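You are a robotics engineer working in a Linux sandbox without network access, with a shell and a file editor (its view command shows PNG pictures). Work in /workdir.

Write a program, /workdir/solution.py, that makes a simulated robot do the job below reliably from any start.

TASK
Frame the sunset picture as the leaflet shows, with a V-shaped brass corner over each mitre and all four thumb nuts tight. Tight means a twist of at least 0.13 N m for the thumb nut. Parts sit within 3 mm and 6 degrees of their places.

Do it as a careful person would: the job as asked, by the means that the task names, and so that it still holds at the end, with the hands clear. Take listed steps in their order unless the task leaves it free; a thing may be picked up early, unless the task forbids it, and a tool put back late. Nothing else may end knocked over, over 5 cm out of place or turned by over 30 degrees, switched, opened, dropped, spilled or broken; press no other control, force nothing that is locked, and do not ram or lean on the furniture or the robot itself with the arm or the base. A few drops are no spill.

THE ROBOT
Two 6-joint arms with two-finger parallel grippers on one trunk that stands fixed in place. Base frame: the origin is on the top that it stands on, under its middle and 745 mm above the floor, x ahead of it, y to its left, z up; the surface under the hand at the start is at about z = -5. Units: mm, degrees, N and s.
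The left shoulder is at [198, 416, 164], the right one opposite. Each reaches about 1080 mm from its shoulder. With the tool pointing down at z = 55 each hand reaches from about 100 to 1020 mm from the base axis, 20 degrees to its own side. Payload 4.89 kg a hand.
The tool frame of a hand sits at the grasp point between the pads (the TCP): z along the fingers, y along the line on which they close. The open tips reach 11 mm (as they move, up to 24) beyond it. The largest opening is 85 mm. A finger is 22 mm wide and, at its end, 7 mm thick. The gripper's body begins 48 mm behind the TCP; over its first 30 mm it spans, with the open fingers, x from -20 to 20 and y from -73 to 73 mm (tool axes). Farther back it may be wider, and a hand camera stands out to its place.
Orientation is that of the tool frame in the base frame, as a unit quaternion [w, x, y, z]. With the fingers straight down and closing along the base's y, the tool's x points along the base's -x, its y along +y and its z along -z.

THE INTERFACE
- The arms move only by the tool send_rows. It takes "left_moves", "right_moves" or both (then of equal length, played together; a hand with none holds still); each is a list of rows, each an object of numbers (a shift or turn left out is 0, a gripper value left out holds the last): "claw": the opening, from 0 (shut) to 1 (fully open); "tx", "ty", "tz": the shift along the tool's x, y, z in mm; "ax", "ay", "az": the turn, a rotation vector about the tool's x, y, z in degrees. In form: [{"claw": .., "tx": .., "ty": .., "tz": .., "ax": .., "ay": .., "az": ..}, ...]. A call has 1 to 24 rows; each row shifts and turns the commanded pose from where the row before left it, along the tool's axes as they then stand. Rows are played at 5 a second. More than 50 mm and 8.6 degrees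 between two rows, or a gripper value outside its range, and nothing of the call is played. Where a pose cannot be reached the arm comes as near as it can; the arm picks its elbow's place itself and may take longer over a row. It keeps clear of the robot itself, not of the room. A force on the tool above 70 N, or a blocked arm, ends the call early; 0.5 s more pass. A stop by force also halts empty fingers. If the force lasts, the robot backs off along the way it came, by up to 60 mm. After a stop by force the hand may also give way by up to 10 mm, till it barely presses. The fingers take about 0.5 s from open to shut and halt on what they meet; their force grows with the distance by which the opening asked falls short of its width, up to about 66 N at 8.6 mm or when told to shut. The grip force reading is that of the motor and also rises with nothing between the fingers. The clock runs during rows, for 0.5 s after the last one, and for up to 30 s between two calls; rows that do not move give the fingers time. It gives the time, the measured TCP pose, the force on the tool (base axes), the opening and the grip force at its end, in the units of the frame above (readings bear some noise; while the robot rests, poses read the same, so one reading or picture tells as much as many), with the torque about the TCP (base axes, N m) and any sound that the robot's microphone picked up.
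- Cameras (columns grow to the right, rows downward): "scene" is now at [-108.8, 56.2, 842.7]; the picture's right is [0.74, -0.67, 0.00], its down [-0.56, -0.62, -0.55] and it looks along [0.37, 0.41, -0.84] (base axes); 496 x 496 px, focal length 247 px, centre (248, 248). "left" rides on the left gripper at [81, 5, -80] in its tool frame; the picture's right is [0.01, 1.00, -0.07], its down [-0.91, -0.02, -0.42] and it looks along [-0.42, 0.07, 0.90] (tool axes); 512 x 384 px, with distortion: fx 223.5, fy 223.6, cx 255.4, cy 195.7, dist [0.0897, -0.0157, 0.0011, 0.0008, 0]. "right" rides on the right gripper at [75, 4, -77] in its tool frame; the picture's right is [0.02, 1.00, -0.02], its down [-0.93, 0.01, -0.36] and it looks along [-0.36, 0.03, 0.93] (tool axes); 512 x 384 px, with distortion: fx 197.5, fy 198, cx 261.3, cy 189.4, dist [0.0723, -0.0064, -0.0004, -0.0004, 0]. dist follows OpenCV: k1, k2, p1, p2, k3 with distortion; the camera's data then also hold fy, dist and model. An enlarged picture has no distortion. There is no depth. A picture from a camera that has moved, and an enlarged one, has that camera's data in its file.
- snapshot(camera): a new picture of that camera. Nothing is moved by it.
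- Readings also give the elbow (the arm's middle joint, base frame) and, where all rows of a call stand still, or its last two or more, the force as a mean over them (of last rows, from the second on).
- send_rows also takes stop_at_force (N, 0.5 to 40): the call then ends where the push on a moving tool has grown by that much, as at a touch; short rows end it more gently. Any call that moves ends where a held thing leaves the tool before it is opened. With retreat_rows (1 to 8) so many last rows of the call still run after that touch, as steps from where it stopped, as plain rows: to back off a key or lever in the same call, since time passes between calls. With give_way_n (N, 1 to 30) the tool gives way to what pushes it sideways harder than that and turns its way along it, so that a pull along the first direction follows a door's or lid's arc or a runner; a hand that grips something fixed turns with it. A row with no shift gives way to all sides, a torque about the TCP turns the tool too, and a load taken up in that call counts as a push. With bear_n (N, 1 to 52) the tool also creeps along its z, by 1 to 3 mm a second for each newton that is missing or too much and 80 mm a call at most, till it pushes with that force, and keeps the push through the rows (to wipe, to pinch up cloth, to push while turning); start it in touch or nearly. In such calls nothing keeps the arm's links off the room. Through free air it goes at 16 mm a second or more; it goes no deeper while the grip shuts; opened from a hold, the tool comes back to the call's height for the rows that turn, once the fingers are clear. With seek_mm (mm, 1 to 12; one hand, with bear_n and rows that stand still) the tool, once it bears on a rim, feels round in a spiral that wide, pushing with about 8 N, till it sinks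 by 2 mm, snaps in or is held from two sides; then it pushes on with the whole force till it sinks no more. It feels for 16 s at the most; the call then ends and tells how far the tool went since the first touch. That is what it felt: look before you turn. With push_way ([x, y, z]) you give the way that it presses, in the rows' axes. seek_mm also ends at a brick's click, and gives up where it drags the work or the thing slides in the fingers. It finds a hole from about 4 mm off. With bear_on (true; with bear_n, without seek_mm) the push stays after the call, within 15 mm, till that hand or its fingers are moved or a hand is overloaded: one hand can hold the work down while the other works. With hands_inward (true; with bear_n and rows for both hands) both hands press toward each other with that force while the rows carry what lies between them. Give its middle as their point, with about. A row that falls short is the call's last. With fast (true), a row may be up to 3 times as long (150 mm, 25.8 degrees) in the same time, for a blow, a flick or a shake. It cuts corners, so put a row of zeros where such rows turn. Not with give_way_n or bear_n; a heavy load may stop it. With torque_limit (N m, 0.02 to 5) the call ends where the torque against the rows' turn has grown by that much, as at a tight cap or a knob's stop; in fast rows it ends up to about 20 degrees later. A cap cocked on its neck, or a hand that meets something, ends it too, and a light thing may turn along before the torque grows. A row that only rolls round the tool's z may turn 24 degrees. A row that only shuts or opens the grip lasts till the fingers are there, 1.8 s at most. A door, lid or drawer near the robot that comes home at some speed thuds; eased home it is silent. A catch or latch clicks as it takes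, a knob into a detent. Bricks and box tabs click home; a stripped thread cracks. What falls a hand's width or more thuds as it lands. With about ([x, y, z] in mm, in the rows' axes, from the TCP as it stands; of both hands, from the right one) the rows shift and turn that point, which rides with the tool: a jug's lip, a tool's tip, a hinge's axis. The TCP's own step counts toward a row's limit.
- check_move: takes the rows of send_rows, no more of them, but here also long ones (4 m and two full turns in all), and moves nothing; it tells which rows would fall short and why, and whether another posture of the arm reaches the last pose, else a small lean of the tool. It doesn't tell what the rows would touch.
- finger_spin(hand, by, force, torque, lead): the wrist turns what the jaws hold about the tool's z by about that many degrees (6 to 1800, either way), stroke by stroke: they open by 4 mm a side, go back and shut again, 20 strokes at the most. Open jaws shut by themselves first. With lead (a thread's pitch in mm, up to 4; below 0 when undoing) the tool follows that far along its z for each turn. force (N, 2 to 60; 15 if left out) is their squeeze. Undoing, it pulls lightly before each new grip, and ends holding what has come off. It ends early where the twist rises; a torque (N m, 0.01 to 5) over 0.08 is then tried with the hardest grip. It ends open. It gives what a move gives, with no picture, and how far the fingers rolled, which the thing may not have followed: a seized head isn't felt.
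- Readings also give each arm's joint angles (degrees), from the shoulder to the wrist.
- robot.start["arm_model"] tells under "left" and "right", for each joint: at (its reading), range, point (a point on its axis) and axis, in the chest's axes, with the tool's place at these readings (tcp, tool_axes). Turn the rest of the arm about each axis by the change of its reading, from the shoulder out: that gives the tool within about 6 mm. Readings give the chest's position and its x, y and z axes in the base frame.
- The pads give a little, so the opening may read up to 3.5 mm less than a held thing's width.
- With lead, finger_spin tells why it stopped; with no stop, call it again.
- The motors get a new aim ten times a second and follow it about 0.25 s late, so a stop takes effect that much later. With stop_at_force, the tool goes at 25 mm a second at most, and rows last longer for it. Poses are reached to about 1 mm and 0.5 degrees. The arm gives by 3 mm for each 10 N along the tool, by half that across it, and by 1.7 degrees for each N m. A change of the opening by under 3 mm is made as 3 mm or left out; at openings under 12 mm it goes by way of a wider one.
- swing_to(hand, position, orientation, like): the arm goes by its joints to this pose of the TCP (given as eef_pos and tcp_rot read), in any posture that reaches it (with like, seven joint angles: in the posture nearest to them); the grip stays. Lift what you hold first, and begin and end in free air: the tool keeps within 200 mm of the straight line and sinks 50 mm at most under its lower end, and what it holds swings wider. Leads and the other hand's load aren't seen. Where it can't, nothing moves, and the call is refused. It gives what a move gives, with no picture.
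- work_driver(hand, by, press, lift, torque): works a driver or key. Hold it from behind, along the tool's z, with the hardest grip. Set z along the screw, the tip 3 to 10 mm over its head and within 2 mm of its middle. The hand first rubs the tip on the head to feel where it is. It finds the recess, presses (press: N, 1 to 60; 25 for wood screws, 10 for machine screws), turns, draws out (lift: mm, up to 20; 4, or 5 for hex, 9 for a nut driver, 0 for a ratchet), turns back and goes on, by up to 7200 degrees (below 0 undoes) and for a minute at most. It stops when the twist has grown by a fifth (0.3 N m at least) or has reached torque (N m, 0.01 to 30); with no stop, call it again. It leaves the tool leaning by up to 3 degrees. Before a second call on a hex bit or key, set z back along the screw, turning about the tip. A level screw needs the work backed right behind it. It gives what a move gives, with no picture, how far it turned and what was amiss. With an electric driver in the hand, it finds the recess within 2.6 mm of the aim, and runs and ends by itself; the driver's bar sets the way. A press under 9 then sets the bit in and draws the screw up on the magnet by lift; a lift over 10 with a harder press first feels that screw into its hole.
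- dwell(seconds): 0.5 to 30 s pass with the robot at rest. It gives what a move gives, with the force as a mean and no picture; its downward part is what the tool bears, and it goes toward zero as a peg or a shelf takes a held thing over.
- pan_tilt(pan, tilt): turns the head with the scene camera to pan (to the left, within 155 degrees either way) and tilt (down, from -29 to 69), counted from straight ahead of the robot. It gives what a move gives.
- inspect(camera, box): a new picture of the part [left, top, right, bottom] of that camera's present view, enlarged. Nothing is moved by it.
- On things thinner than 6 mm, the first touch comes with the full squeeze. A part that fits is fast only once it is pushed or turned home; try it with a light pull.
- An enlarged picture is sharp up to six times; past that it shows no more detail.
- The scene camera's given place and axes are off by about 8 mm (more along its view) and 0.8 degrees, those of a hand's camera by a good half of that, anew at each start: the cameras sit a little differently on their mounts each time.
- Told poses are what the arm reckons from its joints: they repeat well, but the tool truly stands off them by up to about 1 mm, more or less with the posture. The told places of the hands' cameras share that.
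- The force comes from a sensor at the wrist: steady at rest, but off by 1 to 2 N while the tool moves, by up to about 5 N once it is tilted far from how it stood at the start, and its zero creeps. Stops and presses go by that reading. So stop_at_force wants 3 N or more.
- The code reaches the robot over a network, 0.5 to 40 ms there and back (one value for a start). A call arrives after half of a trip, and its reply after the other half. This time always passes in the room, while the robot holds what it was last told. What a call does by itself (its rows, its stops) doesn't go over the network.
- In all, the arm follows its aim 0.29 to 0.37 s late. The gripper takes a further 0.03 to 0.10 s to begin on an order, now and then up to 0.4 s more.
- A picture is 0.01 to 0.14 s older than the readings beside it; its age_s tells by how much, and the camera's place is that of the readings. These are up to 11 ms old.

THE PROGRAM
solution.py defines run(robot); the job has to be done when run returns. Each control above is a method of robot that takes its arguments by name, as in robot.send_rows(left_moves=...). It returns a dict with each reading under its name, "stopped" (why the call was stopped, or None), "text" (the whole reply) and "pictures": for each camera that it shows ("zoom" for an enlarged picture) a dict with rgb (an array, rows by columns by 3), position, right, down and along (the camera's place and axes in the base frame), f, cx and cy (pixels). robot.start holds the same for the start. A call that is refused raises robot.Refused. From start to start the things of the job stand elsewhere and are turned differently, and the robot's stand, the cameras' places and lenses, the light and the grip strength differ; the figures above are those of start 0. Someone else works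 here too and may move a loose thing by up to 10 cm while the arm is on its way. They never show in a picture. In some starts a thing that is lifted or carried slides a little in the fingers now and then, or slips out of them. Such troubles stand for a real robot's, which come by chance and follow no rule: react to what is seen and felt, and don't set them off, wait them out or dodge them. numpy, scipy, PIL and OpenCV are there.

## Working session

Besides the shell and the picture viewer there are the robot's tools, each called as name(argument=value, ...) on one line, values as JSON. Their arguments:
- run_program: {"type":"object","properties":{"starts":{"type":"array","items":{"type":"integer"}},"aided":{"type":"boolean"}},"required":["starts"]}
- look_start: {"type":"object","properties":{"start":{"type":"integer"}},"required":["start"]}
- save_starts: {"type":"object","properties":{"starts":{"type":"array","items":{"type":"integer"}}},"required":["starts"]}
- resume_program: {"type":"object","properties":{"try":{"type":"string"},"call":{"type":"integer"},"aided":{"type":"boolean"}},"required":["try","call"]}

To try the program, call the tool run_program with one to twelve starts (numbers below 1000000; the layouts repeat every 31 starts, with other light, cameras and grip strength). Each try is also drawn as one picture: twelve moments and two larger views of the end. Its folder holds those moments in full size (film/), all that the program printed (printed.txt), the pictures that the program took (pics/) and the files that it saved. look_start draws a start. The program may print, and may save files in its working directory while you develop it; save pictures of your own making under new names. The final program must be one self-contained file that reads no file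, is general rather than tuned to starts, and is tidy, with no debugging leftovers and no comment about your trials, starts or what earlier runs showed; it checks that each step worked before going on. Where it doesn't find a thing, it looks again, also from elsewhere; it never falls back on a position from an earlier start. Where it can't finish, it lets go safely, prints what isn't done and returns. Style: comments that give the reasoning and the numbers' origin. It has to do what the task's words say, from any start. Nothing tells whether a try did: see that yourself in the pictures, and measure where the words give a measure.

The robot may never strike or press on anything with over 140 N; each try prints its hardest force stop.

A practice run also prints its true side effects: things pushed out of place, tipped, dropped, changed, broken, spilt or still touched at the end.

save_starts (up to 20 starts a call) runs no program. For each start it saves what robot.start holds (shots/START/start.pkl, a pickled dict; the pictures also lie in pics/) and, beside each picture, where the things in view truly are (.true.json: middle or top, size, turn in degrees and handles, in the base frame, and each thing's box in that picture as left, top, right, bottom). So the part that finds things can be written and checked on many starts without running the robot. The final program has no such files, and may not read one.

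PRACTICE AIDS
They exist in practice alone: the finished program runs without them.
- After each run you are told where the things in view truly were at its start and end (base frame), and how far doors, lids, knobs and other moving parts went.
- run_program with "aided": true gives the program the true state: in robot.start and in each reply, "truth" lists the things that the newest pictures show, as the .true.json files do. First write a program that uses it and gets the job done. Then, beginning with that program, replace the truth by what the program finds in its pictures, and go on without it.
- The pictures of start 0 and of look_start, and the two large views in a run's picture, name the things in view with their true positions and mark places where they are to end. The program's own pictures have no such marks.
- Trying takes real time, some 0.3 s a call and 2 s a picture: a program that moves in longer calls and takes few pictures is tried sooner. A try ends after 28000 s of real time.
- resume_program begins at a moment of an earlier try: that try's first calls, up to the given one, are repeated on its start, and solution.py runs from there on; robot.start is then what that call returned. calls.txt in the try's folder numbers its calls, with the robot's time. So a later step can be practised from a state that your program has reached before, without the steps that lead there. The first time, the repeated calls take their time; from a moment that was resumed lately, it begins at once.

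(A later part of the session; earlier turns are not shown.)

```bash
cd /workdir && cat src/d_parts.py src/e_cell.py src/g_survey.py
```

```text
# ---------------------------------------------------------------------------------------------------------------------
# The parts. Sizes were measured from calibrated close-ups, for a 200 x 150 picture; a kit is these times one scale.

PANEL = (119.0, 94.0, 13.0)  # half length, half width, thickness
SHEET = (100.0, 75.0)  # half length and half width of picture, spacer, mount and pane; the pins leave 0.5 mm round them
THICKNESS = {'picture': 3.0, 'spacer': 5.0, 'mount': 3.0, 'pane': 3.0}
LEVEL = {'picture': 0.0, 'spacer': 3.0, 'mount': 8.0, 'pane': 11.0}  # of each sheet's underside over the panel
RACK = (50.0, 39.5, 26.0)  # half length, half width and height of the rack in which picture and pane stand
SLOT_GAP, SLOT_FLOOR = 45.0, 6.0  # between its two slots, and the height of their bottom
BAR = {'spacer': 12.0, 'mount': 23.0}  # from the outer edge to the window
STUD = (103.0, 78.0, 35.5)  # place and height of a threaded stud; a pin stands 32 mm from it along either side
PIN_GAP, PIN_HEIGHT = 32.0, 27.0  # the pins taper from 5 to 2 mm at the top, so they catch what is within 1.7 mm
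RAIL_HALF = {'long rail': 118.5, 'short rail': 93.5}
RAIL_OUT, RAIL_IN, RAIL_HEIGHT, RAIL_LIP = 16.0, 10.0, 22.0, 8.0  # the holes' line to the outer and the inner edge
LEG_HALF, LEG_END, BRASS = 8.75, 43.75, 4.0  # a corner's leg: half its width, knee hole to its end, thickness
NUT_RADIUS, NUT_HEIGHT, DOME = 9.4, 13.5, (8.6, 11.0)  # the dome: its rim's radius and height
ORDER = ('picture', 'spacer', 'mount', 'pane', 'long rail', 'short rail', 'corner', 'nut')
LEAFLET_SLOPE = 54.0  # degrees from the level; it is 400 to 440 mm wide and up to 280 high


def shape_of(kind):
    """A part's outline and the boxes (low and high corner) that hold it, in its own frame.

    That frame lies in the underside: in the middle for the sheets and a nut, between the holes of a rail (y outward),
    in the knee hole of a corner (legs along -x and -y). The panel's lies in its top."""
    if kind == 'panel':
        a, b, thickness = PANEL
        studs = [((x - 3, y - 3, 0), (x + 3, y + 3, STUD[2])) for x, y in rectangle(*STUD[:2])]
        pins = [((x - 3, y - 3, 0), (x + 3, y + 3, PIN_HEIGHT))
                for x, y in rectangle(STUD[0] - PIN_GAP, STUD[1]) + rectangle(STUD[0], STUD[1] - PIN_GAP)]
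        return polygon(rectangle(a, b), 0, thickness), [((-a, -b, -thickness), (a, b, 0)), *studs, *pins]
    if kind == 'rack':
        a, b, top = RACK
        return polygon(rectangle(a, b), top, top), [((-a, -b, 0), (a, b, top))]
    if kind in THICKNESS:
        (a, b), top = SHEET, THICKNESS[kind]
        outline = polygon(rectangle(a, b), top, top)
        if kind not in BAR:
            return outline, [((-a, -b, 0), (a, b, top))]
        c, d = a - BAR[kind], b - BAR[kind]
        return (outline + polygon(rectangle(c, d)[::-1], top, top),
                [((-a, -b, 0), (a, -d, top)), ((-a, d, 0), (a, b, top)),
                 ((-a, -b, 0), (-c, b, top)), ((c, -b, 0), (a, b, top))])
    if kind in RAIL_HALF:
        half, inner = RAIL_HALF[kind], RAIL_HALF[kind] - RAIL_OUT - RAIL_IN
        corners = [(half, RAIL_OUT), (-half, RAIL_OUT), (-inner, -RAIL_IN), (inner, -RAIL_IN)]
        outline = polygon(corners, RAIL_HEIGHT, RAIL_LIP, 2.0)
        notch = half + 0.5 - RAIL_OUT  # where the stud passes through the mitre
        outline = outline[np.hypot(np.abs(outline.points[:, 0]) - notch, outline.points[:, 1]) > 5]
        for side in (-1, 1):
            outline += circle(side * (notch - PIN_GAP), 0, RAIL_HEIGHT, 2.7, hole=True)
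        return outline, [((-inner - 6, -RAIL_IN, 0), (inner + 6, RAIL_OUT, RAIL_HEIGHT)),
                         ((-half, 3, 0), (half, RAIL_OUT, RAIL_HEIGHT))]
    if kind == 'corner':
        w, e = LEG_HALF, LEG_END
        outline = polygon([(w, w), (-e, w), (-e, -w), (-w, -w), (-w, -e), (w, -e)], BRASS, BRASS, 1.5)
        for x, y in ((0, 0), (-PIN_GAP, 0), (0, -PIN_GAP)):
            outline += circle(x, y, BRASS, 3.25, hole=True)
        return outline, [((-e, -w, 0), (w, w, BRASS)), ((-w, -e, 0), (w, w, BRASS))]
    r = NUT_RADIUS
    rim = circle(0, 0, DOME[1], DOME[0], count=48, wall=DOME[1])
    rim.wall += (r - DOME[0]) * rim.outward
    return rim.solid(), [((-r, -r, 0), (r, r, NUT_HEIGHT))]


class Part:
    def __init__(self, kind, pose, scale):
        self.kind, self.pose, self.scale = kind, pose, scale
        self.seat = None  # its pose on the panel, once it is there
        self.tight = False  # of a nut
        self.nominal, self.nominal_boxes = shape_of(kind)

    @property
    def outline(self):
        return self.nominal.scaled(self.scale)

    @property
    def boxes(self):
        return np.array(self.nominal_boxes, float) * self.scale

    @property
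    def centre(self):
        return apply(self.pose, self.boxes.mean((0, 1)))

    def bodies(self):
        return [apply(self.pose, box_corners(*box)) for box in self.boxes]

    def hull(self):
        """Points all over the part, in its own frame, no more than 40 mm apart."""
        grids = [[np.linspace(a, b, 2 + int((b - a) / 40)) for a, b in zip(*box)] for box in self.boxes]
        return np.concatenate([np.array(list(itertools.product(*grid))) for grid in grids])

    def distance(self, points, axes=3):
        """How far points are from the part; with two axes, as seen from above."""
        local = apply(inverse(self.pose), points)[..., :axes]
        return np.min([box_distance(local, *box) for box in self.boxes[..., :axes]], axis=0)


def box_distance(points, low, high):
    beyond = np.maximum(low - points, points - high)
    return np.linalg.norm(np.maximum(beyond, 0), axis=-1) + np.minimum(beyond.max(-1), 0)


def seats_of(kind, scale):
    """The places for a kind of part on the panel. Each entry lists the turns in which the part fits there."""
    if kind in THICKNESS:
        return [[lying(0, 0, LEVEL[kind] * scale, yaw) for yaw in (0, 180)]]
    if kind in RAIL_HALF:
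        yaws, out = ((0, 180), STUD[1]) if kind == 'long rail' else ((90, 270), STUD[0])
        return [[turn('z', yaw) @ shift(y=out * scale)] for yaw in yaws]
    studs = zip(rectangle(STUD[0] * scale, STUD[1] * scale), (180, 270, 0, 90))
    if kind == 'corner':
        return [[lying(x, y, RAIL_HEIGHT * scale, yaw)] for (x, y), yaw in studs]
    return [[lying(x, y, (RAIL_HEIGHT + BRASS) * scale, yaw) for yaw in range(0, 360, 45)] for (x, y), _ in studs]


# ---------------------------------------------------------------------------------------------------------------------
# The cell: what is known of the room, and moves through it. One arm works at a time while the other waits aside.

POLE = [((0, 0, z), 55) for z in (0, 40)] + [((-0.17 * z, 0, z), 40) for z in range(80, 880, 40)]  # the head's stand
PARKED = (330.0, 430.0)  # a waiting hand's distance from its base, and its height
CARRY = 68.0  # over the table; clears the finished frame, which is 53 mm high


class Cell:
    def __init__(self, robot):
        self.robot = robot
        self.readings = dict(robot.start)
        self.left, self.right = Arm(self, 'left'), Arm(self, 'right')
        self.working = self.left
        self.table = -5.0  # as told, until it is measured
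        self.scale = 1.0
        self.parts = []
        self.panel = None
        self.slot = None  # where the picture stood in the rack
        self.leaflet = None  # the pose of the middle of its foot, x toward the wall
        self.leaflet_half = 260.0  # half its width, with room for error until it is measured
        self.carry = 230.0  # the least height of a way; it clears the upright sheets until these are found
        self.surveys = 0
        self.attempt = 0  # at the present step; a new attempt looks from another side
        self.mistaken = []  # (kind, place) of what proved not to be there

    def call(self, name, **arguments):
        try:
            reply = getattr(self.robot, name)(**arguments)
        except self.robot.Refused as refusal:
            raise Trouble(f'{name} was refused: {refusal}') from refusal
        self.readings.update(reply)
        return reply

    def other(self, arm):
        return self.right if arm is self.left else self.left

    def loose(self, *kinds):
        return [part for part in self.parts if part.seat is None and part.kind in kinds]

    def seated(self, *kinds):
        return [part for part in self.parts if part.seat is not None and part.kind in kinds]

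    def free_seats(self, kind):
        taken = [part.seat[:2, 3] for part in self.seated(kind)]
        return [turns for turns in seats_of(kind, self.scale)
                if not any(np.linalg.norm(turns[0][:2, 3] - place) < 20 for place in taken)]

    def set_panel(self, pose):
        self.panel.pose = pose
        for part in self.seated(*ORDER):
            part.pose = pose @ part.seat

    def forget(self, part, reason):
        self.parts.remove(part)
        self.mistaken.append((part.kind, part.pose[:2, 3]))
        return Trouble(f'the {part.kind} {reason}')

    # Clearance

    def leaflet_distance(self, points):
        x, y, z = np.moveaxis(apply(inverse(self.leaflet), points), -1, 0)
        slope = np.radians(LEAFLET_SLOPE)
        wedge = np.maximum.reduce([np.cos(slope) * z - np.sin(slope) * x, np.abs(y) - self.leaflet_half, z - 285])
        return np.minimum(wedge, 185 - x)  # the wall is just behind its top

    def room_distance(self, points):
        """How far points are from the leaflet, the wall behind it, the head's stand and the sheets in the rack."""
        centres, radii = (np.array(column) for column in zip(*POLE))
        distance = np.min(np.linalg.norm(points[:, None] - centres, axis=2) - radii, axis=1)
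        if self.leaflet is not None:
            distance = np.minimum(distance, self.leaflet_distance(points))
        for part in self.loose('picture', 'pane'):  # thickened, so that no way passes through between two of its steps
            distance = np.minimum(distance, part.distance(points) - 15)
        return distance

    def room_clearance(self, arm, joints):
        """The rack may stand close to the base, which turns on the spot and so needs no margin."""
        return np.min(self.room_distance(arm.chain.spheres(joints)) - arm.chain.radii + 25 * (arm.chain.link == 0))

    def clearance(self, arm, joints, load=NOTHING, parked=False):
        """The least room that the arm, and what it holds, has to the room and to the other arm (once it is parked)."""
        centres, radii, link = arm.chain.spheres(joints), arm.chain.radii, arm.chain.link
        other = self.other(arm)
        theirs = other.chain.spheres(other.parking if parked else other.joints)
        points = apply(arm.chain.forward(joints), np.r_[load, [[0, 0, 15]]])

        def gap(a, a_radii, b, b_radii):
            return np.min(np.linalg.norm(a[:, None] - b, axis=2) - np.reshape(a_radii, (-1, 1)) - b_radii)

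        return min(self.room_clearance(arm, joints),
                   np.min((centres[:, 2] - radii)[(link > 0) & (link < 5)]) - self.table - 55,
                   gap(centres, radii, theirs, other.chain.radii) - 15,
                   gap(centres[link == 5], radii[link == 5], centres[link < 2], radii[link < 2]),
                   gap(points, 0, centres[link < 3], radii[link < 3]), gap(points, 0, theirs, other.chain.radii),
                   np.min(self.room_distance(points)) + 10)

    def ease(self, arm, poses, load=NOTHING):
        """How comfortable a run of poses is: its least clearance in mm or slack in thirds of a degree; 30 is plenty."""
        joints, least = arm.chain.solve(poses[0]), 30.0
        for pose in poses:
            joints = None if joints is None else arm.chain.follow(pose, joints)
            if joints is None:
                return -99.0
            least = min(least, self.clearance(arm, joints, load, parked=True), 3 * arm.chain.slack(joints))
        return least

    # Ways

    def raised(self, arm, pose, height):
        """The pose, lifted if need be till the fingers and what they hold are this high over the table."""
        lowest = apply(pose, np.r_[arm.load, [[0, 0, 24]]])[:, 2].min()
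        return shift(z=max(0, self.table + height - lowest)) @ pose

    def way(self, arm, goal, height, straight, radius):
        """Joint angles along a way: up to `height`, out to `radius` from the arm's base, across in a straight line or
        by the joints, and in and down to the goal. None where the arm cannot follow."""
        chain = arm.chain
        tops = [self.raised(arm, pose, height) for pose in (arm.aim, goal)]
        spokes = [(pose[:3, 3] - chain.base)[:2] for pose in tops]
        ends = [shift(*unit(spoke) * max(0, radius - np.linalg.norm(spoke))) @ top for spoke, top in zip(spokes, tops)]
        path = [chain.follow(arm.aim, arm.joints)]

        def extend(a, b):
            distance, angle = apart(a, b)
            count = int(max(distance / 40, angle / 8)) + 1
            for i in range(count if distance + angle > 0.5 else 0):
                if path[-1] is not None:
                    path.append(chain.follow(between(a, b, (i + 1) / count), path[-1]))

        extend(arm.aim, tops[0])
        extend(tops[0], ends[0])
        if straight:
            extend(*ends)
        else:
            first, last = path[-1], chain.solve(goal)
            last = chain.follow(ends[1], last)
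            if first is None or last is None:
                return None
            poses = [chain.forward(first + share * (last - first)) for share in np.linspace(0, 1, 9)]
            length, angle = np.sum([apart(a, b) for a, b in zip(poses, poses[1:])], axis=0)
            count = int(max(length / 42, angle / 7.8)) + 1
            for share in np.arange(1, count + 1) / count:  # the joints' way may sag: keep it up
                joints = first + share * (last - first)
                path.append(chain.follow(self.raised(arm, chain.forward(joints), height), joints))
        extend(ends[1], tops[1])
        extend(tops[1], goal)
        return None if any(joints is None or chain.slack(joints) < -3 for joints in path[1:]) else path

    def travel(self, arm, goal, opening=None):
        """Takes the lowest way to the goal that keeps 20 mm clear of everything, or as clear as its ends are."""
        last = arm.chain.solve(goal)
        if last is None:
            raise NoWay(f'the {arm.name} arm does not reach {goal[:3, 3].round()}')
        half = (arm.opening if opening is None else opening) / 2 + 7
        load = np.r_[arm.load, [[0, -half, 15], [0, half, 15]]]
        wanted = min(20, self.clearance(arm, arm.joints, load) - 2, self.clearance(arm, last, load) - 2)
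        ways = []
        for height, radius, straight in itertools.product((CARRY, 130, 200, 300), (0, 340), (True, False)):
            path = self.way(arm, goal, max(height, self.carry), straight, radius)
            if path is None:
                continue
            gap = min((self.clearance(arm, a + share * (b - a), load)
                       for a, b in zip(path, path[1:]) for share in (1 / 3, 2 / 3, 1)), default=wanted)
            if gap >= min(wanted, 3):
                ways.append((gap, [arm.chain.forward(joints) for joints in path[1:-1]] + [goal]))
            if gap >= wanted:
                break
        if not ways:
            raise NoWay(f'the {arm.name} arm finds no clear way to {goal[:3, 3].round()}')
        poses = max(ways, key=lambda way: way[0])[1]
        if len(arm.load):  # start and stop gently with a part in the hand
            poses = [between(arm.aim, poses[0], 0.3), *poses[:-1], between(([arm.aim] + poses)[-2], goal, 0.7), goal]
        arm.play(poses, opening)
        distance, angle = apart(arm.pose, goal)
        if distance > 6 or angle > 3:
            raise Trouble(f'the {arm.name} arm ended {distance:.0f} mm and {angle:.0f} degrees off its aim')

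    def draw_in(self, arm):
        """Straight back toward its base and up: the one move that is safe before the room is known."""
        away = unit((arm.aim[:3, 3] - arm.chain.base)[:2])
        goal = lying(*(arm.chain.base[:2] + PARKED[0] * away), PARKED[1], yaw_of(arm.aim @ DOWN)) @ DOWN
        arm.line(goal, 45, opening=85)
        arm.parking = arm.joints

    def choose_parking(self):
        """An arm waits drawn in, and swung outward as far as the wall and the sheets in the rack let it: 120 degrees
        take even its shoulder, which sticks out sideways, out of the other arm's way."""
        for arm, side in ((self.left, 1), (self.right, -1)):
            def is_free(joints):
                centres, radii = arm.chain.spheres(joints), arm.chain.radii
                return np.min(self.leaflet_distance(centres) - radii) > 110 and self.room_clearance(arm, joints) > 20

            sweep = [arm.chain.solve(lying(*arm.chain.base[:2], PARKED[1], side * swing) @ shift(x=PARKED[0]) @ DOWN)
                     for swing in range(-20, 125, 5)]
            for arm.parking in itertools.takewhile(is_free, itertools.dropwhile(lambda joints: not is_free(joints), sweep)):
                pass

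    def park(self, arm):
        if np.abs(arm.joints - arm.parking).max() > 3:
            self.travel(arm, arm.chain.forward(arm.parking), opening=85)

    def change_to(self, arm):
        self.park(self.other(arm))
        self.working = arm

    def heading(self, arm, point):
        """The yaw at which the hand's camera is on the side of the arm's own base."""
        return np.degrees(np.arctan2(*(point - arm.chain.base)[1::-1]))

    # Pictures

    def arm_bodies(self, looking=None):
        """The arms and the head's stand as small convex bodies, to mask them in pictures."""
        ball = unit(np.array([p for p in itertools.product((-1, 0, 1), repeat=3) if any(p)], float))[::2]
        spheres, grippers = POLE[:14], []
        for arm in (self.left, self.right):
            keep = arm.chain.link < (5 if arm is looking else 6)
            spheres += zip(arm.chain.spheres(arm.joints)[keep], arm.chain.radii[keep])
            grippers += gripper_bodies(arm.pose, arm.opening)
        return [centre + 1.15 * radius * np.r_[ball, -ball] for centre, radius in spheres] + grippers

    def look(self, arm):
        arm.play([arm.aim])  # a picture is older than the readings, so the arm has to have stood a moment
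        data = self.call('snapshot', camera=arm.name)['pictures'][arm.name]
        arm.note_mount(data)
        return Picture(data, arm.camera_error, gripper_bodies(arm.pose, arm.opening))

    def enlarge(self, arm, picture, points, margin):
        """An enlarged picture of where these points lie in one just taken, with a margin in mm round them."""
        points = np.reshape(points, (-1, 1, 3)) + box_corners((-margin, -margin, 0), (margin, margin, 0))
        pixels = np.clip(picture.project(points.reshape(-1, 3))[0], 0, picture.size - 1)
        low, high = pixels.min(0), pixels.max(0)
        half = np.clip(((high - low + 16) / picture.size).max(), 1 / 6, 1) * picture.size / 2  # sharp up to 6 times
        middle = np.clip((low + high) / 2, half, picture.size - half)
        box = np.r_[middle - half, middle + half].astype(int).tolist()
        return Picture(self.call('inspect', camera=arm.name, box=box)['pictures']['zoom'], arm.camera_error, picture.hidden)

    def view(self, arm, point, height, directions=None):
        """A list with one picture of a point, taken this high over it from the first of the directions (yaw, lean) that
        leaves the arm room; empty if none does. The point shows 10 degrees over the middle, since the fingers take up
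        the picture's lower part. At a lean of 15 degrees it is straight below the camera."""
        if directions is None:
            yaw = self.heading(arm, point) + 70 * self.attempt
            directions = directions_of(yaw + np.array([0, 180, -90, 90, -45, 45]), (12, -5, 28, -22, 45))
        for yaw, lean in directions:
            tool = turn('z', yaw) @ turn('y', lean) @ DOWN
            camera = tool @ arm.mount
            sight = camera[:3, :3] @ [0, -0.174, 0.985]
            pose = shift(*(point - camera[:3, 3] + sight * height / sight[2])) @ tool
            if self.ease(arm, [pose], arm.load) > 20:
                try:
                    self.travel(arm, pose, opening=None if len(arm.load) else 85)
                except NoWay:
                    continue
                picture = self.look(arm)
                picture.hidden = self.arm_bodies(arm)
                return [picture]
        return []


def directions_of(yaws, leans):
    return [(yaw, lean) for lean in leans for yaw in yaws]


# ---------------------------------------------------------------------------------------------------------------------
# Looking round, and measuring the panel and the hand cameras against each other

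def find_leaflet(cell):
    """Finds the leaflet roughly, from high up and close to the left arm's base, where nothing can be in the way."""
    arm = cell.left
    for each in (cell.left, cell.right):
        cell.draw_in(each)
    pictures = [Picture(cell.call('snapshot', camera='scene')['pictures']['scene'], hidden=cell.arm_bodies())]
    for azimuth in np.array([20, -35]) - 10 * cell.attempt:
        cell.travel(arm, lying(*arm.chain.base[:2], PARKED[1], azimuth) @ shift(x=PARKED[0]) @ turn('y', -15) @ DOWN)
        pictures.append(cell.look(arm))
        pictures[-1].hidden = cell.arm_bodies(arm)
    places = leaflet_places(cell, pictures)
    log('leaflet', places[0][0], P(places[0][1]))
    if not places or places[0][0] < 0.3:  # look-alikes reach 0.27
        raise Trouble('the leaflet is not in sight')
    cell.leaflet = places[0][1]
    cell.choose_parking()


def survey(cell):
    """Pictures of the whole mat from a row of places 420 mm up. Each survey takes another row, to see behind things."""
    arm, yaw = cell.left, yaw_of(cell.leaflet)
    cell.change_to(arm)
    x, aside = ((-230, 0), (-370, 90), (-200, -70))[cell.surveys % 3]
    cell.surveys += 1
    pictures = []
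    for y in range(-380, 600, 235):
        point = apply(cell.leaflet, [x, y + aside, 0])
        heading = cell.heading(arm, point)  # the picture's long side goes across the mat; far places are seen at a slant
        pictures += cell.view(arm, point, 420, directions_of((yaw + 90, yaw - 90), (10, -8))
                              + directions_of((heading, heading + 180), (0, -12, 25, -25, -35)))
    if not pictures:
        raise Trouble('no view of the mat can be reached')
    return pictures


def get_ready(cell):
    """Finds leaflet and panel, calibrates the left camera, and notes where the parts are."""
    if cell.leaflet is None:
        find_leaflet(cell)
    pictures = survey(cell)
    for _, pose in leaflet_places(cell, pictures)[:1]:
        pose, half, share = fit_leaflet(pictures, pose)
        log('leaflet', P(pose), half, share)
        if share > 0.6:
            cell.leaflet, cell.leaflet_half = pose, half + 5
    panels = []
    for cell.scale in (0.94, 1.0, 1.06):  # kits differ in size by some percent
        panels += [(mark, Part('panel', pose, cell.scale)) for mark, pose in candidates(cell, pictures, 'panel')[:1]]
    if not panels or best_first(panels)[0][0] < 0.15:
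        raise Trouble('the back panel is not in sight')
    cell.panel = best_first(panels)[0][1]
    cell.scale = cell.panel.scale
    calibrate(cell, cell.left)
    for picture in pictures:
        picture.pose = picture.told @ motion(cell.left.camera_error)
    take_stock(cell, pictures)


def take_stock(cell, pictures):
    """Replaces what was known of the loose parts by what these pictures show."""
    cell.parts = cell.seated(*ORDER) + cell.loose('pane')
    if not cell.seated('picture'):
        found = picture_candidates(cell, pictures)
        if not found:
            raise Trouble('the picture is not in sight')
        log('   seen picture', P(found[0][1]), found[0][0])
        note_picture(cell, found[0][1])
    cell.carry = CARRY
    for kind in LOOKS:
        if kind in ORDER and cell.free_seats(kind):
            cell.parts += detect(cell, pictures, kind)[:len(cell.free_seats(kind))]


def note_picture(cell, pose):
    """The pane hardly shows. Until the rack has been seen whole, the arms reckon with one on either side."""
    cell.parts = [part for part in cell.parts if part.kind not in ('picture', 'pane')]
    cell.parts += [Part(kind, pose @ shift(z=side * SLOT_GAP * cell.scale), cell.scale)
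                   for kind, side in (('picture', 0), ('pane', -1), ('pane', 1))]
    cell.slot = pose[:3, 3]
    cell.choose_parking()


def frame_outline(cell):
    """The edges that show where the panel is, in its frame: its own, and those of the rails that cover them."""
    outline = cell.panel.outline
    for rail in cell.seated(*RAIL_HALF):
        outline = outline[apply(inverse(rail.seat), outline.points)[:, 1] < -RAIL_IN * cell.scale - 8]
    for rail in cell.seated(*RAIL_HALF):
        edges = rail.outline
        outline += edges[(np.abs(edges.outward[:, 1]) > 0.99) & (edges.wall[:, 2] < 0)].moved(rail.seat)
    return outline


def calibrate(cell, arm):
    """Finds how the hand's camera truly sits, together with the panel's pose and, the first time, its height and scale.

    Turned views fix the camera's place across the tool, leaning ones its place along it, near and far ones the scale."""
    centre, carry, pictures = cell.panel.pose[:3, 3], cell.carry, []
    for yaw, lean, height in ((0, 8, 400), (-90, 10, 190), (0, 12, 190), (0, -15, 220), (0, 35, 220), (90, 35, 220),
                              (90, -15, 220), (90, 10, 190), (170, 10, 200)):
        yaws = cell.heading(arm, centre) + yaw + np.array([0, -20, 20, 180])
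        pictures += cell.view(arm, centre, height, directions_of(yaws, (lean, lean / 2)))
        if pictures:
            cell.carry = CARRY  # from the first view on, the hand stays over the panel
    cell.carry = carry
    if len(pictures) < 4:
        raise Trouble(f'the {arm.name} arm reaches too few views of the panel')
    first = not cell.other(arm).calibrated
    nominal, guess = frame_outline(cell).scaled(1 / cell.scale), cell.panel.pose

    def outline_at(numbers):
        return nominal.scaled(numbers[10], numbers[11]).moved(guess @ lying(*numbers[6:10]))

    numbers, share = fit_edges(pictures, outline_at, [0] * 10 + [cell.scale, 0],
                               [5, 5, 5, 0.5, 0.5, 0.5, 8, 8, 6 if first else 0.3, 3, 0.03 if first else 1e-4, 0.05],
                               (16, 10, 6, 4, 2, 1.2, 1), camera_at=lambda picture, numbers: picture.told @ motion(numbers[:6]))
    log('calibration', arm.name, len(pictures), numbers, share)
    if share < 0.7:
        raise Trouble(f'the {arm.name} camera could not be measured against the panel')
    arm.camera_error, arm.calibrated = numbers[:6], True
    if first:
        cell.scale = cell.panel.scale = numbers[10]
        cell.set_panel(guess @ lying(*numbers[6:10]))
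        cell.table = cell.leaflet[2, 3] = cell.panel.pose[2, 3] - PANEL[2] * cell.scale


def measure_panel(cell, pictures, guess, reaches, hidden=()):
    """Fits the frame's edges; True if they lie where the pictures have edges. The height is left as it was known."""
    pose, share = fit_pose(pictures, frame_outline(cell), guess, (4, 4, 1, 1e-3, 1e-3, 2), reaches, hidden=hidden,
                           tolerance=0.7 * reaches[-1])
    log('panel', six_of(inverse(cell.panel.pose) @ pose)[[0, 1, 2, 5]], share)
    pose[2, 3] = cell.panel.pose[2, 3]
    if share > 0.62:  # a panel that has slid along two of its sides still fits by half
        cell.set_panel(pose)
    return share > 0.62


def find_panel_again(cell, arm):
    old = cell.panel.pose
    pictures = cell.view(arm, old[:3, 3], 400)
    for _, pose in candidates(cell, pictures, 'panel', old[:3, 3])[:4]:
        if measure_panel(cell, pictures, pose @ turn('z', 180 * (apart(old, pose)[1] > 90)), (12, 7, 4, 2)):
            return pictures
    raise Trouble('the back panel is not where it was')
```

```bash
cd /workdir && cat src/f_find.py src/h_sheets.py
```

```text
# ---------------------------------------------------------------------------------------------------------------------
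# Finding things. Pictures are laid on a level plane at the height of a thing's top, and its shape is slid over that.

def best_first(items):
    return sorted(items, key=lambda item: -item[0])


def sample(picture, image, points):
    """An image's values at points (a two-dimensional array of them), and where these are in view."""
    pixels, depth = picture.project(points)
    seen = (pixels >= 0).all(-1) & (pixels <= picture.size - 1).all(-1) & (depth > 20)
    return picture.colours(pixels, image), seen & (picture.colours(pixels, picture.clear) > 0)


def ground_grid(frame, xs, ys):
    """Points of a grid in a frame's x-y plane: rows go along y, columns along x."""
    return apply(frame, np.stack([*np.meshgrid(xs, ys), np.zeros((len(ys), len(xs)))], -1))


class Map:
    """Per-picture images merged on a level grid. Near and steep views count most; what no picture shows is zero.

    With `around` (mm) each value is taken against its surroundings and kept within 1, so that faint shapes count too."""

    def __init__(self, pictures, images, frame, half, step, around=None):
        self.frame, self.step = frame, step
        self.xs, self.ys = (np.arange(-h, h + 0.1, step) for h in half)
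        self.points = ground_grid(frame, self.xs, self.ys)
        total = weights = np.zeros(self.points.shape[:2])
        for picture, image in zip(pictures, images):
            values, seen = sample(picture, image, self.points)
            if around:
                mean, share = (cv2.GaussianBlur(np.float32(a), (0, 0), around / step) for a in (values * seen, seen))
                values = np.clip(values - mean / np.maximum(share, 1e-3), -1, 1)
            ray = picture.place - self.points
            weight = seen * (1000 * ray[..., 2] / np.sum(ray * ray, -1)) ** 4
            total, weights = total + weight * values, weights + weight
        self.seen = weights > 0
        self.values = np.float32(total / np.maximum(weights, 1e-12))

    def at(self, points):
        cells = np.float32((apply(inverse(self.frame), points)[None, :, :2] - [self.xs[0], self.ys[0]]) / self.step)
        return cv2.remap(self.values, cells[..., 0], cells[..., 1], cv2.INTER_LINEAR)[0]

    def slide(self, plus, minus, yaws, least):
        """(score, pose) of the best places for a pattern: the mean under its `plus` less that under its `minus` points."""
        size = int(np.linalg.norm(np.r_[plus, minus][:, :2], axis=1).max() / self.step) + 2
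        best, turns = np.full(self.values.shape, -np.inf, np.float32), np.zeros(self.values.shape)
        for yaw in yaws:
            kernel = np.zeros((2 * size + 1,) * 2, np.float32)
            for points, sign in ((plus, 1), (minus, -1)):
                columns, rows = (np.round(apply(turn('z', yaw), points)[:, :2] / self.step).astype(int) + size).T
                np.add.at(kernel, (rows, columns), sign / len(points))
            scores = cv2.filter2D(self.values, -1, kernel, borderType=cv2.BORDER_CONSTANT)
            turns[scores > best] = yaw
            best = np.maximum(best, scores)
        rows, columns = np.nonzero((best == maximum_filter(best, 1 + 2 * int(8 / self.step))) & (best > least))
        return best_first((float(best[row, column]), self.frame @ lying(self.xs[column], self.ys[row], 0, turns[row, column]))
                          for row, column in zip(rows, columns))


def best_supported(pictures, outline, poses):
    """(support, pose) for the one of these poses at which the pictures' edges run best along an outline; 1 is perfect.

    The edges are grouped by the way they face, and the weakest group counts extra: a rail's short ends then tell as much
    as its long sides do, and the end of a bar does not pass for a nut."""
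    points = np.array([apply(pose, outline.points) for pose in poses])
    ahead = np.array([apply(pose, outline.points + outline.along) for pose in poses])
    total = weights = np.zeros(points.shape[:2])
    for picture in pictures:
        grain, seen = sample(picture, picture.grain, points)
        step = picture.project(ahead)[0] - picture.project(points)[0]
        (x, y), weight = np.moveaxis(unit(step), -1, 0), seen * np.sum(step * step, -1)
        total, weights = total + weight * (grain[..., 0] * (y * y - x * x) - 2 * grain[..., 1] * x * y), weights + weight
    support = total / (weights + 0.005)
    facing = [outline.outward @ way > 0.7 for way in np.r_[np.eye(3), -np.eye(3)]]
    groups = [support[:, group].mean(1) for group in facing if group.any()]
    marks = (2 * np.mean(groups, 0) + np.min(groups, 0)) / 3
    return max(marks.max(), 0), poses[marks.argmax()]


# The leaflet tells where the wall is and which way the kit is laid out.

def leaflet_places(cell, pictures):
    """(mark, pose) of what may be the leaflet: its foot is a step from mat to white paper, with drawings behind it."""
    lights = [cv2.blur(np.log(picture.rgb.min(2) + 10), (2, 2)) for picture in pictures]  # white is bright in all colours
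    along = np.arange(-190, 191, 5.0)
    foot = np.c_[0 * along, along, 0 * along]
    beyond = np.r_[foot[:12] - [0, 100, 0], foot[-12:] + [0, 100, 0]]  # the mat's own edge would go on there
    places = []
    for picture, light in zip(pictures, lights):
        ground = Map([picture], [light], shift(650, 250, cell.table), (450, 900), 5)
        seen = cv2.erode(np.uint8(ground.seen), np.ones((5, 5)))
        ground.values = seen * np.clip((np.roll(ground.values, -1, 1) - np.roll(ground.values, 1, 1)) / 0.2, -1, 1)
        places += ground.slide(foot, np.r_[beyond, foot - [25, 0, 0]], np.arange(-50, 51, 2.0), 0.25)[:12]
    # The bottom row shows the finished frame twice, dark on white, 104 mm to either side of the middle.
    board = ground_grid(np.eye(4), np.arange(-27.5, 85, 5.0), np.arange(-300, 301, 5.0))
    up, aside = board[..., 0], board[..., 1]
    board = np.where(up[..., None] > 0, apply(turn('y', -LEAFLET_SLOPE), board), board)
    drawn = (np.abs(np.abs(aside) - 104) < 45) & (np.abs(up - 45) < 28)
    pattern = np.where(up < 0, 0.5, 1.0 - drawn)
    marks = []
    for _, pose in places:
        samples = [sample(picture, light, apply(pose, board)) for picture, light in zip(pictures, lights)]
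        for slip in range(-18, 19, 2):
            within, expected = np.roll(np.abs(aside) < 195, slip, 0), np.roll(pattern, slip, 0)
            agreement = area = 0
            for values, seen in samples:
                a, b = values[seen & within], expected[seen & within]
                if len(a) > 300 and b.std() > 0.2:
                    agreement += len(a) * np.mean((a - a.mean()) * (b - b.mean())) / (a.std() + 0.05) / b.std()
                    area += len(a)
            marks.append((agreement / max(area, within.sum()), pose @ shift(y=5.0 * slip)))
    return best_first(marks)


def fit_leaflet(pictures, pose):
    """The pose refined by the foot and the two sloping sides, half the width, and the share of the edges that show."""
    sides = polygon([(250, -210), (0, -210), (0, 210), (250, 210)], spacing=5)  # from outside: the print has edges too
    sides = sides[sides.points[:, 0] < 249].moved(turn('y', -LEAFLET_SLOPE))

    def outline_at(numbers):
        return sides.scaled(numbers[3]).moved(pose @ lying(*numbers[:2], 0, numbers[2]))

    numbers, share = fit_edges(pictures, outline_at, [0, 0, 0, 1], [15, 30, 3, 0.05], (40, 25, 14, 8, 4), tolerance=4)
    return pose @ lying(*numbers[:2], 0, numbers[2]), 210 * numbers[3], share


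# The parts are told by their colour against the mat's, because the white balance differs from picture to picture.

# A tone is lightness, warmth (red against blue) and green (against both), as logarithms. For each material: the ranges
# measured on it, widened, and the weights of the three by which it stands out from what it lies on.
TONES = {'board': (((-1.2, 0.5), (0.15, 0.9), (-0.14, 0.14)), (0, 14, 0)),
         'pine': (((-1.2, 0.6), (0.15, 1.5), (-0.14, 0.4)), (0, 14, 0)),
         'walnut': (((-1.3, 0.25), (0.1, 0.7), (-0.14, 0.02)), (0, 20, -20)),
         'brass': (((-1.2, 1.5), (0.5, 2.5), (0.09, 0.8)), (0, 0, 80)),
         'black': (((-1.6, -0.12), (-0.1, 0.2), (-0.08, 0.08)), (-16, 0, 0)),
         'cream': (((0.1, 1.0), (0.1, 0.4), (-0.05, 0.1)), (14, 0, 0))}
GLARE = ((0.4, 2.0), (0.0, 2.5), (0.0, 0.8))  # brass turns white where it mirrors a lamp
MAT = ((-0.5, 0.3), (-0.15, 0.1), (-0.05, 0.05))
KIT = (-230.0, 60.0, 380.0, 680.0)  # the area that is searched, from the leaflet's foot: its middle and half sizes
# For each kind: its material, half the width of its face, the turns to try, and the height of its origin. Those that are
# easier to tell come first.
LOOKS = {'panel': ('board', 14, np.arange(0, 180, 3.0), PANEL[2]), 'rack': ('pine', 10, np.arange(0, 180, 4.0), 0),
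         'mount': ('cream', 12, np.arange(0, 180, 3.0), 11), 'spacer': ('black', 6, np.arange(0, 180, 3.0), 11),
         'long rail': ('walnut', 13, np.arange(0, 360, 4.0), 0), 'short rail': ('walnut', 13, np.arange(0, 360, 4.0), 0),
         'corner': ('brass', 8, np.arange(0, 360, 8.0), 12), 'nut': ('brass', 7, [0], 0)}


def tones_of(cell, picture):
    """Each pixel's tone less the mat's. The mat is the bluest of what lies before the leaflet and is not dark."""
    light = np.log(picture.rgb + 6)
    tones = np.dstack([light.mean(2), light[..., 0] - light[..., 2], light[..., 1] - (light[..., 0] + light[..., 2]) / 2])
    values, seen = sample(picture, tones, ground_grid(cell.leaflet, np.arange(-420, -20, 6.0), np.arange(-450, 600, 6.0)))
    values = values[seen] if seen.sum() > 100 else tones.reshape(-1, 3)
    values = values[values[:, 0] >= np.percentile(values[:, 0], 70) - 0.6]
    return tones - np.median(values[values[:, 1] <= np.percentile(values[:, 1], 30)], axis=0)


def likeness(tones, ranges):
    """From 1 where a pixel's tone is within the ranges to 0 where it is well outside of them."""
    low, high = np.transpose(ranges)
    return np.float32(np.clip(1 - np.max(np.maximum(low - tones, tones - high) / [0.2, 0.1, 0.04], axis=2), 0, 1))


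def brassiness(tones):
    return np.maximum(likeness(tones, TONES['brass'][0]), likeness(tones, GLARE))


def search_area(cell, height, near):
    if near is None:
        frame, half = cell.leaflet @ shift(*KIT[:2]), KIT[2:]
    else:
        frame, half = shift(*near[:2]), (280, 280)  # a part's own size and the 100 mm that someone may move it by
    frame[2, 3] = cell.table + height
    return frame, half


def candidates(cell, pictures, kind, near=None, outline=None):
    """(mark, pose) of the places whose shape, colour and edges fit this kind of part; the mark goes up to 1."""
    material, width, yaws, under = LOOKS[kind]
    ranges, weights = TONES[material]
    edges = Part(kind, np.eye(4), cell.scale).outline
    outline = edges[edges.wall[:, 2] <= 0] if outline is None else outline
    edges = edges[edges.wall[:, 2] < 0]
    top = edges.points[0, 2]
    frame, half = search_area(cell, under * cell.scale + top, near)
    tones = [tones_of(cell, picture) for picture in pictures]
    marked = [np.float32(tone @ weights) for tone in tones]
    alike = [likeness(tone, ranges) for tone in tones]
    if material == 'brass':
        marked = [mark + 12 * np.maximum(tone[..., 0] - GLARE[0][0], 0) for mark, tone in zip(marked, tones)]
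        alike = [brassiness(tone) for tone in tones]
    shapes, colours = Map(pictures, marked, frame, half, 2, around=8), Map(pictures, alike, frame, half, 2)
    inner = np.concatenate([edges.points - depth * edges.outward for depth in (3, 6)])
    outer = np.concatenate([edges.points + out * edges.outward for out in (3, 6)])
    face = edges.points - width * edges.outward
    rough = [(score / 2 * colours.at(apply(pose, face)).mean(), pose @ shift(z=-top))
             for score, pose in shapes.slide(inner, outer, yaws, 0.4)[:300] if cell.leaflet_distance(pose[:3, 3]) > 0]
    steps = np.diag([2, 1, 1, 1.5, 1.5, 0.7])[[4, 3, 5, 1, 0, 2, 4, 3, 1, 0] if kind in BAR else [5, 1, 0]]  # these may tip
    found = []
    for score, pose in best_first(rough)[:40]:
        for step in steps:
            support, pose = best_supported(pictures, outline[::2], [pose @ motion(k * step) for k in range(-4, 5)])
        found.append((score * support * trust(cell, kind, pose), pose))
    return best_first(found)


def trust(cell, kind, pose):
    """Halved each time that a closer look did not bear this place out."""
    return 0.5 ** sum(name == kind and np.linalg.norm(place - pose[:2, 3]) < 20 for name, place in cell.mistaken)


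def detect(cell, pictures, kind, near=None):
    """The loose parts of this kind that the pictures show, the likeliest first. Two things cannot lie in one place."""
    known = [cell.panel, *cell.loose(*itertools.takewhile(lambda name: name != kind, LOOKS))]
    found = []
    for mark, pose in candidates(cell, pictures, kind, near):
        part = Part(kind, pose, cell.scale)
        face = apply(pose, part.outline.points - 5 * part.outline.outward)
        if mark > 0.06 and all(np.mean(other.distance(face, axes=2) < 2) < 0.2 for other in known + found):
            found.append(part)
            log('   seen', kind, P(pose), mark) if len(found) < 6 else None
    return found


def picture_candidates(cell, pictures, near=None):
    """(mark, pose) of what may be the upright picture: a block of wood as long as the rack, with a sheet's edges above.

    The sheet hides a different part of the rack in each picture, so these are searched one by one."""
    s = cell.scale
    frame, half = search_area(cell, RACK[2] * s, near)

    def strip(xs, ys):
        return np.array([(side * x, y, 0) for x in xs for y in ys for side in (-1, 1)]) * s

    wood = strip(range(2, 46, 4), (-4, 0, 4))
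    bare = np.r_[strip(range(56, 80, 4), (-4, 0, 4)), strip(range(2, 46, 8), (-30,))]
    blocks = []
    for picture in pictures:
        warm = np.float32(np.clip(tones_of(cell, picture)[..., 1] / 0.3 - 0.5, 0, 1))
        blocks += Map([picture], [warm], frame, half, 3).slide(wood, bare, range(0, 360, 5), 0.5)[:50]
    outline = polygon(rectangle(*SHEET), THICKNESS['picture'] / 2, spacing=8).scaled(s)
    outline = outline[outline.points[:, 1] > (25 - SHEET[1]) * s]
    upright = shift(z=(SLOT_FLOOR - RACK[2] + SHEET[1]) * s) @ turn('x', 90)
    slots = [lying(x, y, 0, yaw) @ upright for x in range(-16, 17, 8) for y in range(-10, 65, 4) for yaw in (-3, 0, 3)]
    found = []
    for score, block in blocks:
        if cell.leaflet_distance(block[:3, 3]) > 20:
            support, pose = best_supported(pictures, outline, [block @ slot for slot in slots])
            for step in ((5, 0, 0, 0, 0, 0), (0, 0, 0.3, 0, 0, 0), (0, 0, 0, 0, 0.2, 0)):  # it may stand off the middle
                support, pose = best_supported(pictures, outline, [pose @ motion(k * np.array(step)) for k in range(-9, 10)])
            found.append((score * support * trust(cell, 'picture', pose), pose))
    return best_first(found)


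# ---------------------------------------------------------------------------------------------------------------------
# Taking up, pressing home and letting go

def take_up(cell, arm, part, width, opening):
    """Shuts the fingers on a part and lifts it. The pads give by up to 3.5 mm; empty fingers get where they are told."""
    def holds():
        return max(opening + 1.2, width - 3.5) < arm.opening < width + 2.5

    arm.grip(opening)
    log('grip', part.kind, arm.opening, width)
    if not holds():
        raise Trouble(f'the fingers missed the {part.kind}')
    arm.source, arm.load = arm.aim, apply(inverse(arm.aim) @ part.pose, part.hull())
    cell.parts.remove(part)
    arm.rise(40)
    if not holds():
        raise Trouble(f'the {part.kind} slipped from the fingers')


def ease_home(arm, height, force, radii, slack):
    """Wiggles in growing circles until the tool is within `slack` of this height. True if it gets there."""
    for radius in radii:
        arm.wiggle(radius, force)
        log('wiggle', radius, arm.pose[2, 3] - height, arm.force)
        if arm.pose[2, 3] < height + slack:
            return True
    return False


def note_seated(cell, part, seat):
    part.seat, part.pose = seat, cell.panel.pose @ seat
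    cell.parts.append(part)


def check_sheet(cell, arm, part, places):
    """Feels with shut fingers, at the first of these places that is in reach, that a sheet lies flat between the pins.

    One that hangs on a pin's tip is rubbed about until it drops: the pads hold it better than the pin does."""
    top = THICKNESS[part.kind] * part.scale
    tools = [part.pose @ lying(*place, top + tip_reach(0), yaw) @ DOWN for place in places for yaw in (0, 90, 180, 270)]
    tools.sort(key=lambda tool: apart(tool, arm.aim)[1] > 100)
    for tool in itertools.islice((tool for tool in tools if cell.ease(arm, [tool, shift(z=50) @ tool]) > 3), 1):
        cell.travel(arm, shift(z=36) @ tool, opening=0)
        arm.lower(shift(z=-5) @ tool, force=3)
        height = arm.pose[2, 3] - tool[2, 3]
        log('touch', part.kind, height)
        flat = height < 2 or ease_home(arm, tool[2, 3], 5, (0.5, 2.5, 4.5, 7, 10), 2)
        arm.rise(40)
        if not flat:
            raise Trouble(f'the {part.kind} does not lie flat')


def let_go(cell, arm):
    """Puts what the hand still holds back where it was taken, or else straight down, and lifts the hand clear."""
    arm.play([arm.aim] * 2)
    if len(arm.load) and arm.reading('grip_force') > 5 and arm.opening > 1.2:
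        try:
            cell.travel(arm, shift(z=25) @ arm.source)
        except NoWay:
            print('There is no way back, so the part is set down here.')
        arm.lower(cell.raised(arm, shift(z=-500) @ arm.aim, -3))
    arm.load = NOTHING
    if cell.raised(arm, arm.aim, 230)[2, 3] > arm.aim[2, 3]:
        arm.grip(min(85, arm.opening + 10))
        arm.rise(60)


# ---------------------------------------------------------------------------------------------------------------------
# Picture and pane. They stand upright and can only be held by their top edge, but the gripper is too thick to lay them
# flat. So the foot is set down against the far pins, and the sheet is let down leaning on the lower finger.

SLANT = 55.0  # degrees from the level; the wrist then stays well over the table
BITE = 18.0  # of the fingers over the top edge
OVERHANG = 58.0  # of the sheet's end toward the camera, which stands 75 to 81 out and so sees the foot's corner


def edge_grip(part, end, overhang=OVERHANG):
    """The tool's pose on a sheet's top (+y) edge, near its +x or -x end."""
    a, b = np.array(SHEET) * part.scale
    thickness = THICKNESS[part.kind] * part.scale
    return (shift(end * (a - overhang), b - BITE + tip_reach(thickness), thickness / 2)
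            @ turn('x', 90) @ turn('z', 90 - 90 * end))


def turned_over(part):
    return part.pose @ shift(z=THICKNESS[part.kind] * part.scale) @ turn('y', 180)


def tipped(part, place, angle, gap):
    """A sheet's pose when it is tipped up about its -y edge, that edge being `gap` short of its place."""
    b = SHEET[1] * part.scale
    return place @ shift(y=gap - b) @ turn('x', angle) @ shift(y=b)


def look_at_picture(cell, arm):
    """Finds the picture anew from either side, and which side is printed: the back is of one plain tone."""
    if not cell.loose('picture'):
        take_stock(cell, survey(cell))
    part = cell.loose('picture')[0]
    top, yaw, pictures = apply(part.pose, [0, SHEET[1], 0]), yaw_of(part.pose), []
    for side in (-1, 1):
        yaws = sorted(yaw + np.array([0, 180]), key=lambda each: -np.cos(np.radians(each - yaw_of(arm.aim @ DOWN))))
        pictures += cell.view(arm, top + side * 85 * part.pose[:3, 2], 210,
                              directions_of([*yaws, yaw + 90 * side, yaw - 90 * side], (10, -10, 30, -30)))
    found = picture_candidates(cell, pictures, top)
    if not found or found[0][0] < 0.3 * trust(cell, 'picture', found[0][1]):
        raise cell.forget(part, 'is not where it seemed to be')
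    log('picture', P(found[0][1]), found[0][0])
    note_picture(cell, found[0][1])
    part, printed = cell.loose('picture')[0], 0
    inside = ground_grid(part.pose, np.arange(-70, 71, 5.0), np.arange(-45, 46, 5.0))
    for picture in pictures:
        tones, seen = sample(picture, tones_of(cell, picture), inside)
        if seen.any():  # the warmth scatters by 0.25 or more over the sunset, by under 0.05 over the back
            printed += apply(inverse(part.pose), picture.place)[2] * seen.mean() * (tones[seen, 1].std() - 0.13)
    log('printed', printed)
    if printed < 0:
        part.pose = turned_over(part)
    return part


def look_at_pane(cell):
    """The pane is found by the rack, which shows through it: it stands in the slot in which the picture did not."""
    s = cell.scale
    pictures = cell.view(cell.left, np.r_[cell.slot[:2], cell.table], 360)
    found = [(mark, pose) for mark, pose in candidates(cell, pictures, 'rack', cell.slot)
             if np.linalg.norm(pose[:2, 3] - cell.slot[:2]) < 90]
    if not found or found[0][0] < 0.08:
        raise Trouble('the rack is not in sight')
    log('rack', P(found[0][1]), found[0][0])
    slots = [found[0][1] @ shift(0, (side * SLOT_GAP + THICKNESS['pane']) / 2 * s, (SLOT_FLOOR + SHEET[1]) * s) @ turn('x', 90)
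             for side in (-1, 1)]
    part = Part('pane', max(slots, key=lambda pose: np.linalg.norm(pose[:3, 3] - cell.slot)), s)
    cell.parts = [other for other in cell.parts if other.kind != 'pane'] + [part]
    cell.choose_parking()
    return part


def plan_sheet(cell, arm, part):
    """The side of the sheet that goes up, the end at which to hold it, and the way round in which to lay it."""
    plans = []
    sides = [part.pose] + [turned_over(part)] * (part.kind == 'pane')
    for pose, end, seat in itertools.product(sides, (1, -1), seats_of(part.kind, part.scale)[0]):
        grip, place = edge_grip(part, end), cell.panel.pose @ seat
        laying = [tipped(part, place, angle, 3) @ grip for angle in (90, 70, SLANT)]
        laying.append(shift(*(apply(place, [0, SHEET[1] * part.scale, 0]) - apply(laying[-1], [0, 0, 24]))) @ laying[-1])
        laying = [shift(z=45) @ laying[0] @ shift(x=-35), *laying, laying[-1] @ shift(z=-50)]
        eases = cell.ease(arm, [shift(z=BITE + 25) @ pose @ grip]), cell.ease(arm, laying)
        plans.append((min(eases) + 0.01 * sum(eases), pose, end, seat))
    log('plans', [round(plan[0]) for plan in plans])
    plans = [plan for plan in best_first(plans) if plan[0] > 0]
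    if not plans:
        raise Trouble(f'the {part.kind} cannot be brought to the panel')
    return plans[cell.attempt % len(plans)][1:]


def foot_corner(picture, tool, part):
    """How far from the tool's axis the held sheet's foot ends, or None if that doesn't show.

    The camera sees the sheet edge-on, as a wedge whose tip is this corner; the background there has to be plain."""
    depth = tip_reach(3) - BITE + 2 * SHEET[1] * part.scale
    xs, ys = OVERHANG + np.arange(-26, 22, 0.25), np.arange(-3, 3.1, 0.25)
    strips = cv2.blur(picture.colours(picture.project(ground_grid(tool @ shift(z=depth), xs, ys))[0]), (1, 9))[4:-4]
    DEBUG.append(strips)
    slope = 4 * np.linalg.norm(gaussian_filter1d(strips, 2, axis=1, order=1), axis=2).max(0)  # grey levels a mm
    peaks = np.flatnonzero((slope == maximum_filter(slope, 9)) & (slope > max(8, 0.4 * slope.max())))
    log('peaks', xs[peaks], slope[peaks], np.median(slope), slope.max())
    return xs[peaks[-1]] if len(peaks) else None


def let_down(arm, part, place):
    """Opens the fingers and lowers the leaning sheet on the lower one, which then draws out from under it."""
    length, thickness = 2 * SHEET[1] * part.scale, THICKNESS[part.kind] * part.scale
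    opening = 38.0  # the upper finger then clears the sheet when it lies flat
    way, normal = (apply(turn('x', angle), [0, 1, 0]) for angle in (SLANT, SLANT + 90))
    start = arm.aim

    def tool_at(angle, gap, bite):
        edge = apply(tipped(part, np.eye(4), angle, gap), [0, length / 2, 0])
        pose = inverse(place) @ start
        pose[1:3, 3] = (edge + (tip_reach(opening) - bite) * way + opening / 2 * normal)[1:]
        return place @ pose

    arm.load = NOTHING
    arm.play([start] * 3, opening)
    first = SLANT - np.degrees((opening - thickness) / 2 / length)
    # The foot slides on to the far pins as the sheet comes down; the near edge passes the pins' tips at 10 degrees.
    arm.play([tool_at(angle, thickness * np.sin(np.radians(angle)), np.interp(angle, (7, 20, first), (6, 12, BITE - 2)))
              for angle in np.r_[np.linspace(first, 16, 9)[1:], 13, 11, 9, 7]])
    arm.lower(tool_at(2, 0, 5), force=3)
    arm.play([shift(*(out * place[:3, 1] + [0, 0, 1])) @ arm.aim for out in range(0, 11, 2)])
    arm.line(arm.aim @ shift(z=-50))


def lay_sheet(cell, kind):
    arm, s = cell.left, cell.scale  # the rack stands at the kit's left end
    cell.change_to(arm)
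    if not cell.seated(kind):
        part = look_at_picture(cell, arm) if kind == 'picture' else look_at_pane(cell)
        part.pose, end, seat = plan_sheet(cell, arm, part)
        grip = edge_grip(part, end)
        cell.travel(arm, shift(z=BITE + 25) @ part.pose @ grip, opening=30)
        if arm.lower(part.pose @ grip, force=5, step=5):
            raise Trouble(f'the fingers met something over the {kind}')
        take_up(cell, arm, part, THICKNESS[kind] * s, 0)

        # Held here, the foot's corner shows against the plain panel, or the plain bar of the mount.
        for _ in range(2):
            cell.travel(arm, shift(z=45) @ tipped(part, cell.panel.pose @ seat, 90, 13.5 * s) @ grip @ shift(x=-35))
            picture = cell.look(arm)
            if measure_panel(cell, [picture], cell.panel.pose, (5, 3, 1.5)):
                break
            find_panel_again(cell, arm)
        else:
            raise Trouble('the back panel cannot be measured')
        corner = apply(arm.pose @ inverse(grip), [end * SHEET[0] * s, -SHEET[1] * s, 0])
        overhang = foot_corner(cell.enlarge(arm, picture, corner, 25), arm.pose, part)
        grip, place = edge_grip(part, end, overhang or OVERHANG), cell.panel.pose @ seat

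        gap = THICKNESS[kind] * s * np.sin(np.radians(SLANT)) + 1
        goal = tipped(part, place, SLANT, gap) @ grip
        arm.play([shift(z=45) @ tipped(part, place, angle, gap + 25) @ grip for angle in np.linspace(90, SLANT, 7)[1:]])
        arm.settle(goal @ shift(z=-45))
        arm.lower(goal @ shift(z=4), force=3)
        short = -(inverse(goal) @ arm.pose)[2, 3]
        log('foot short', short)
        if short > 8:
            raise Trouble(f'the foot of the {kind} met something')
        let_down(arm, part, place)
        note_seated(cell, part, seat)
        cell.choose_parking()
    check_sheet(cell, arm, cell.seated(kind)[0], [(0, 30), (0, -30), (50, 0), (-50, 0)])
```

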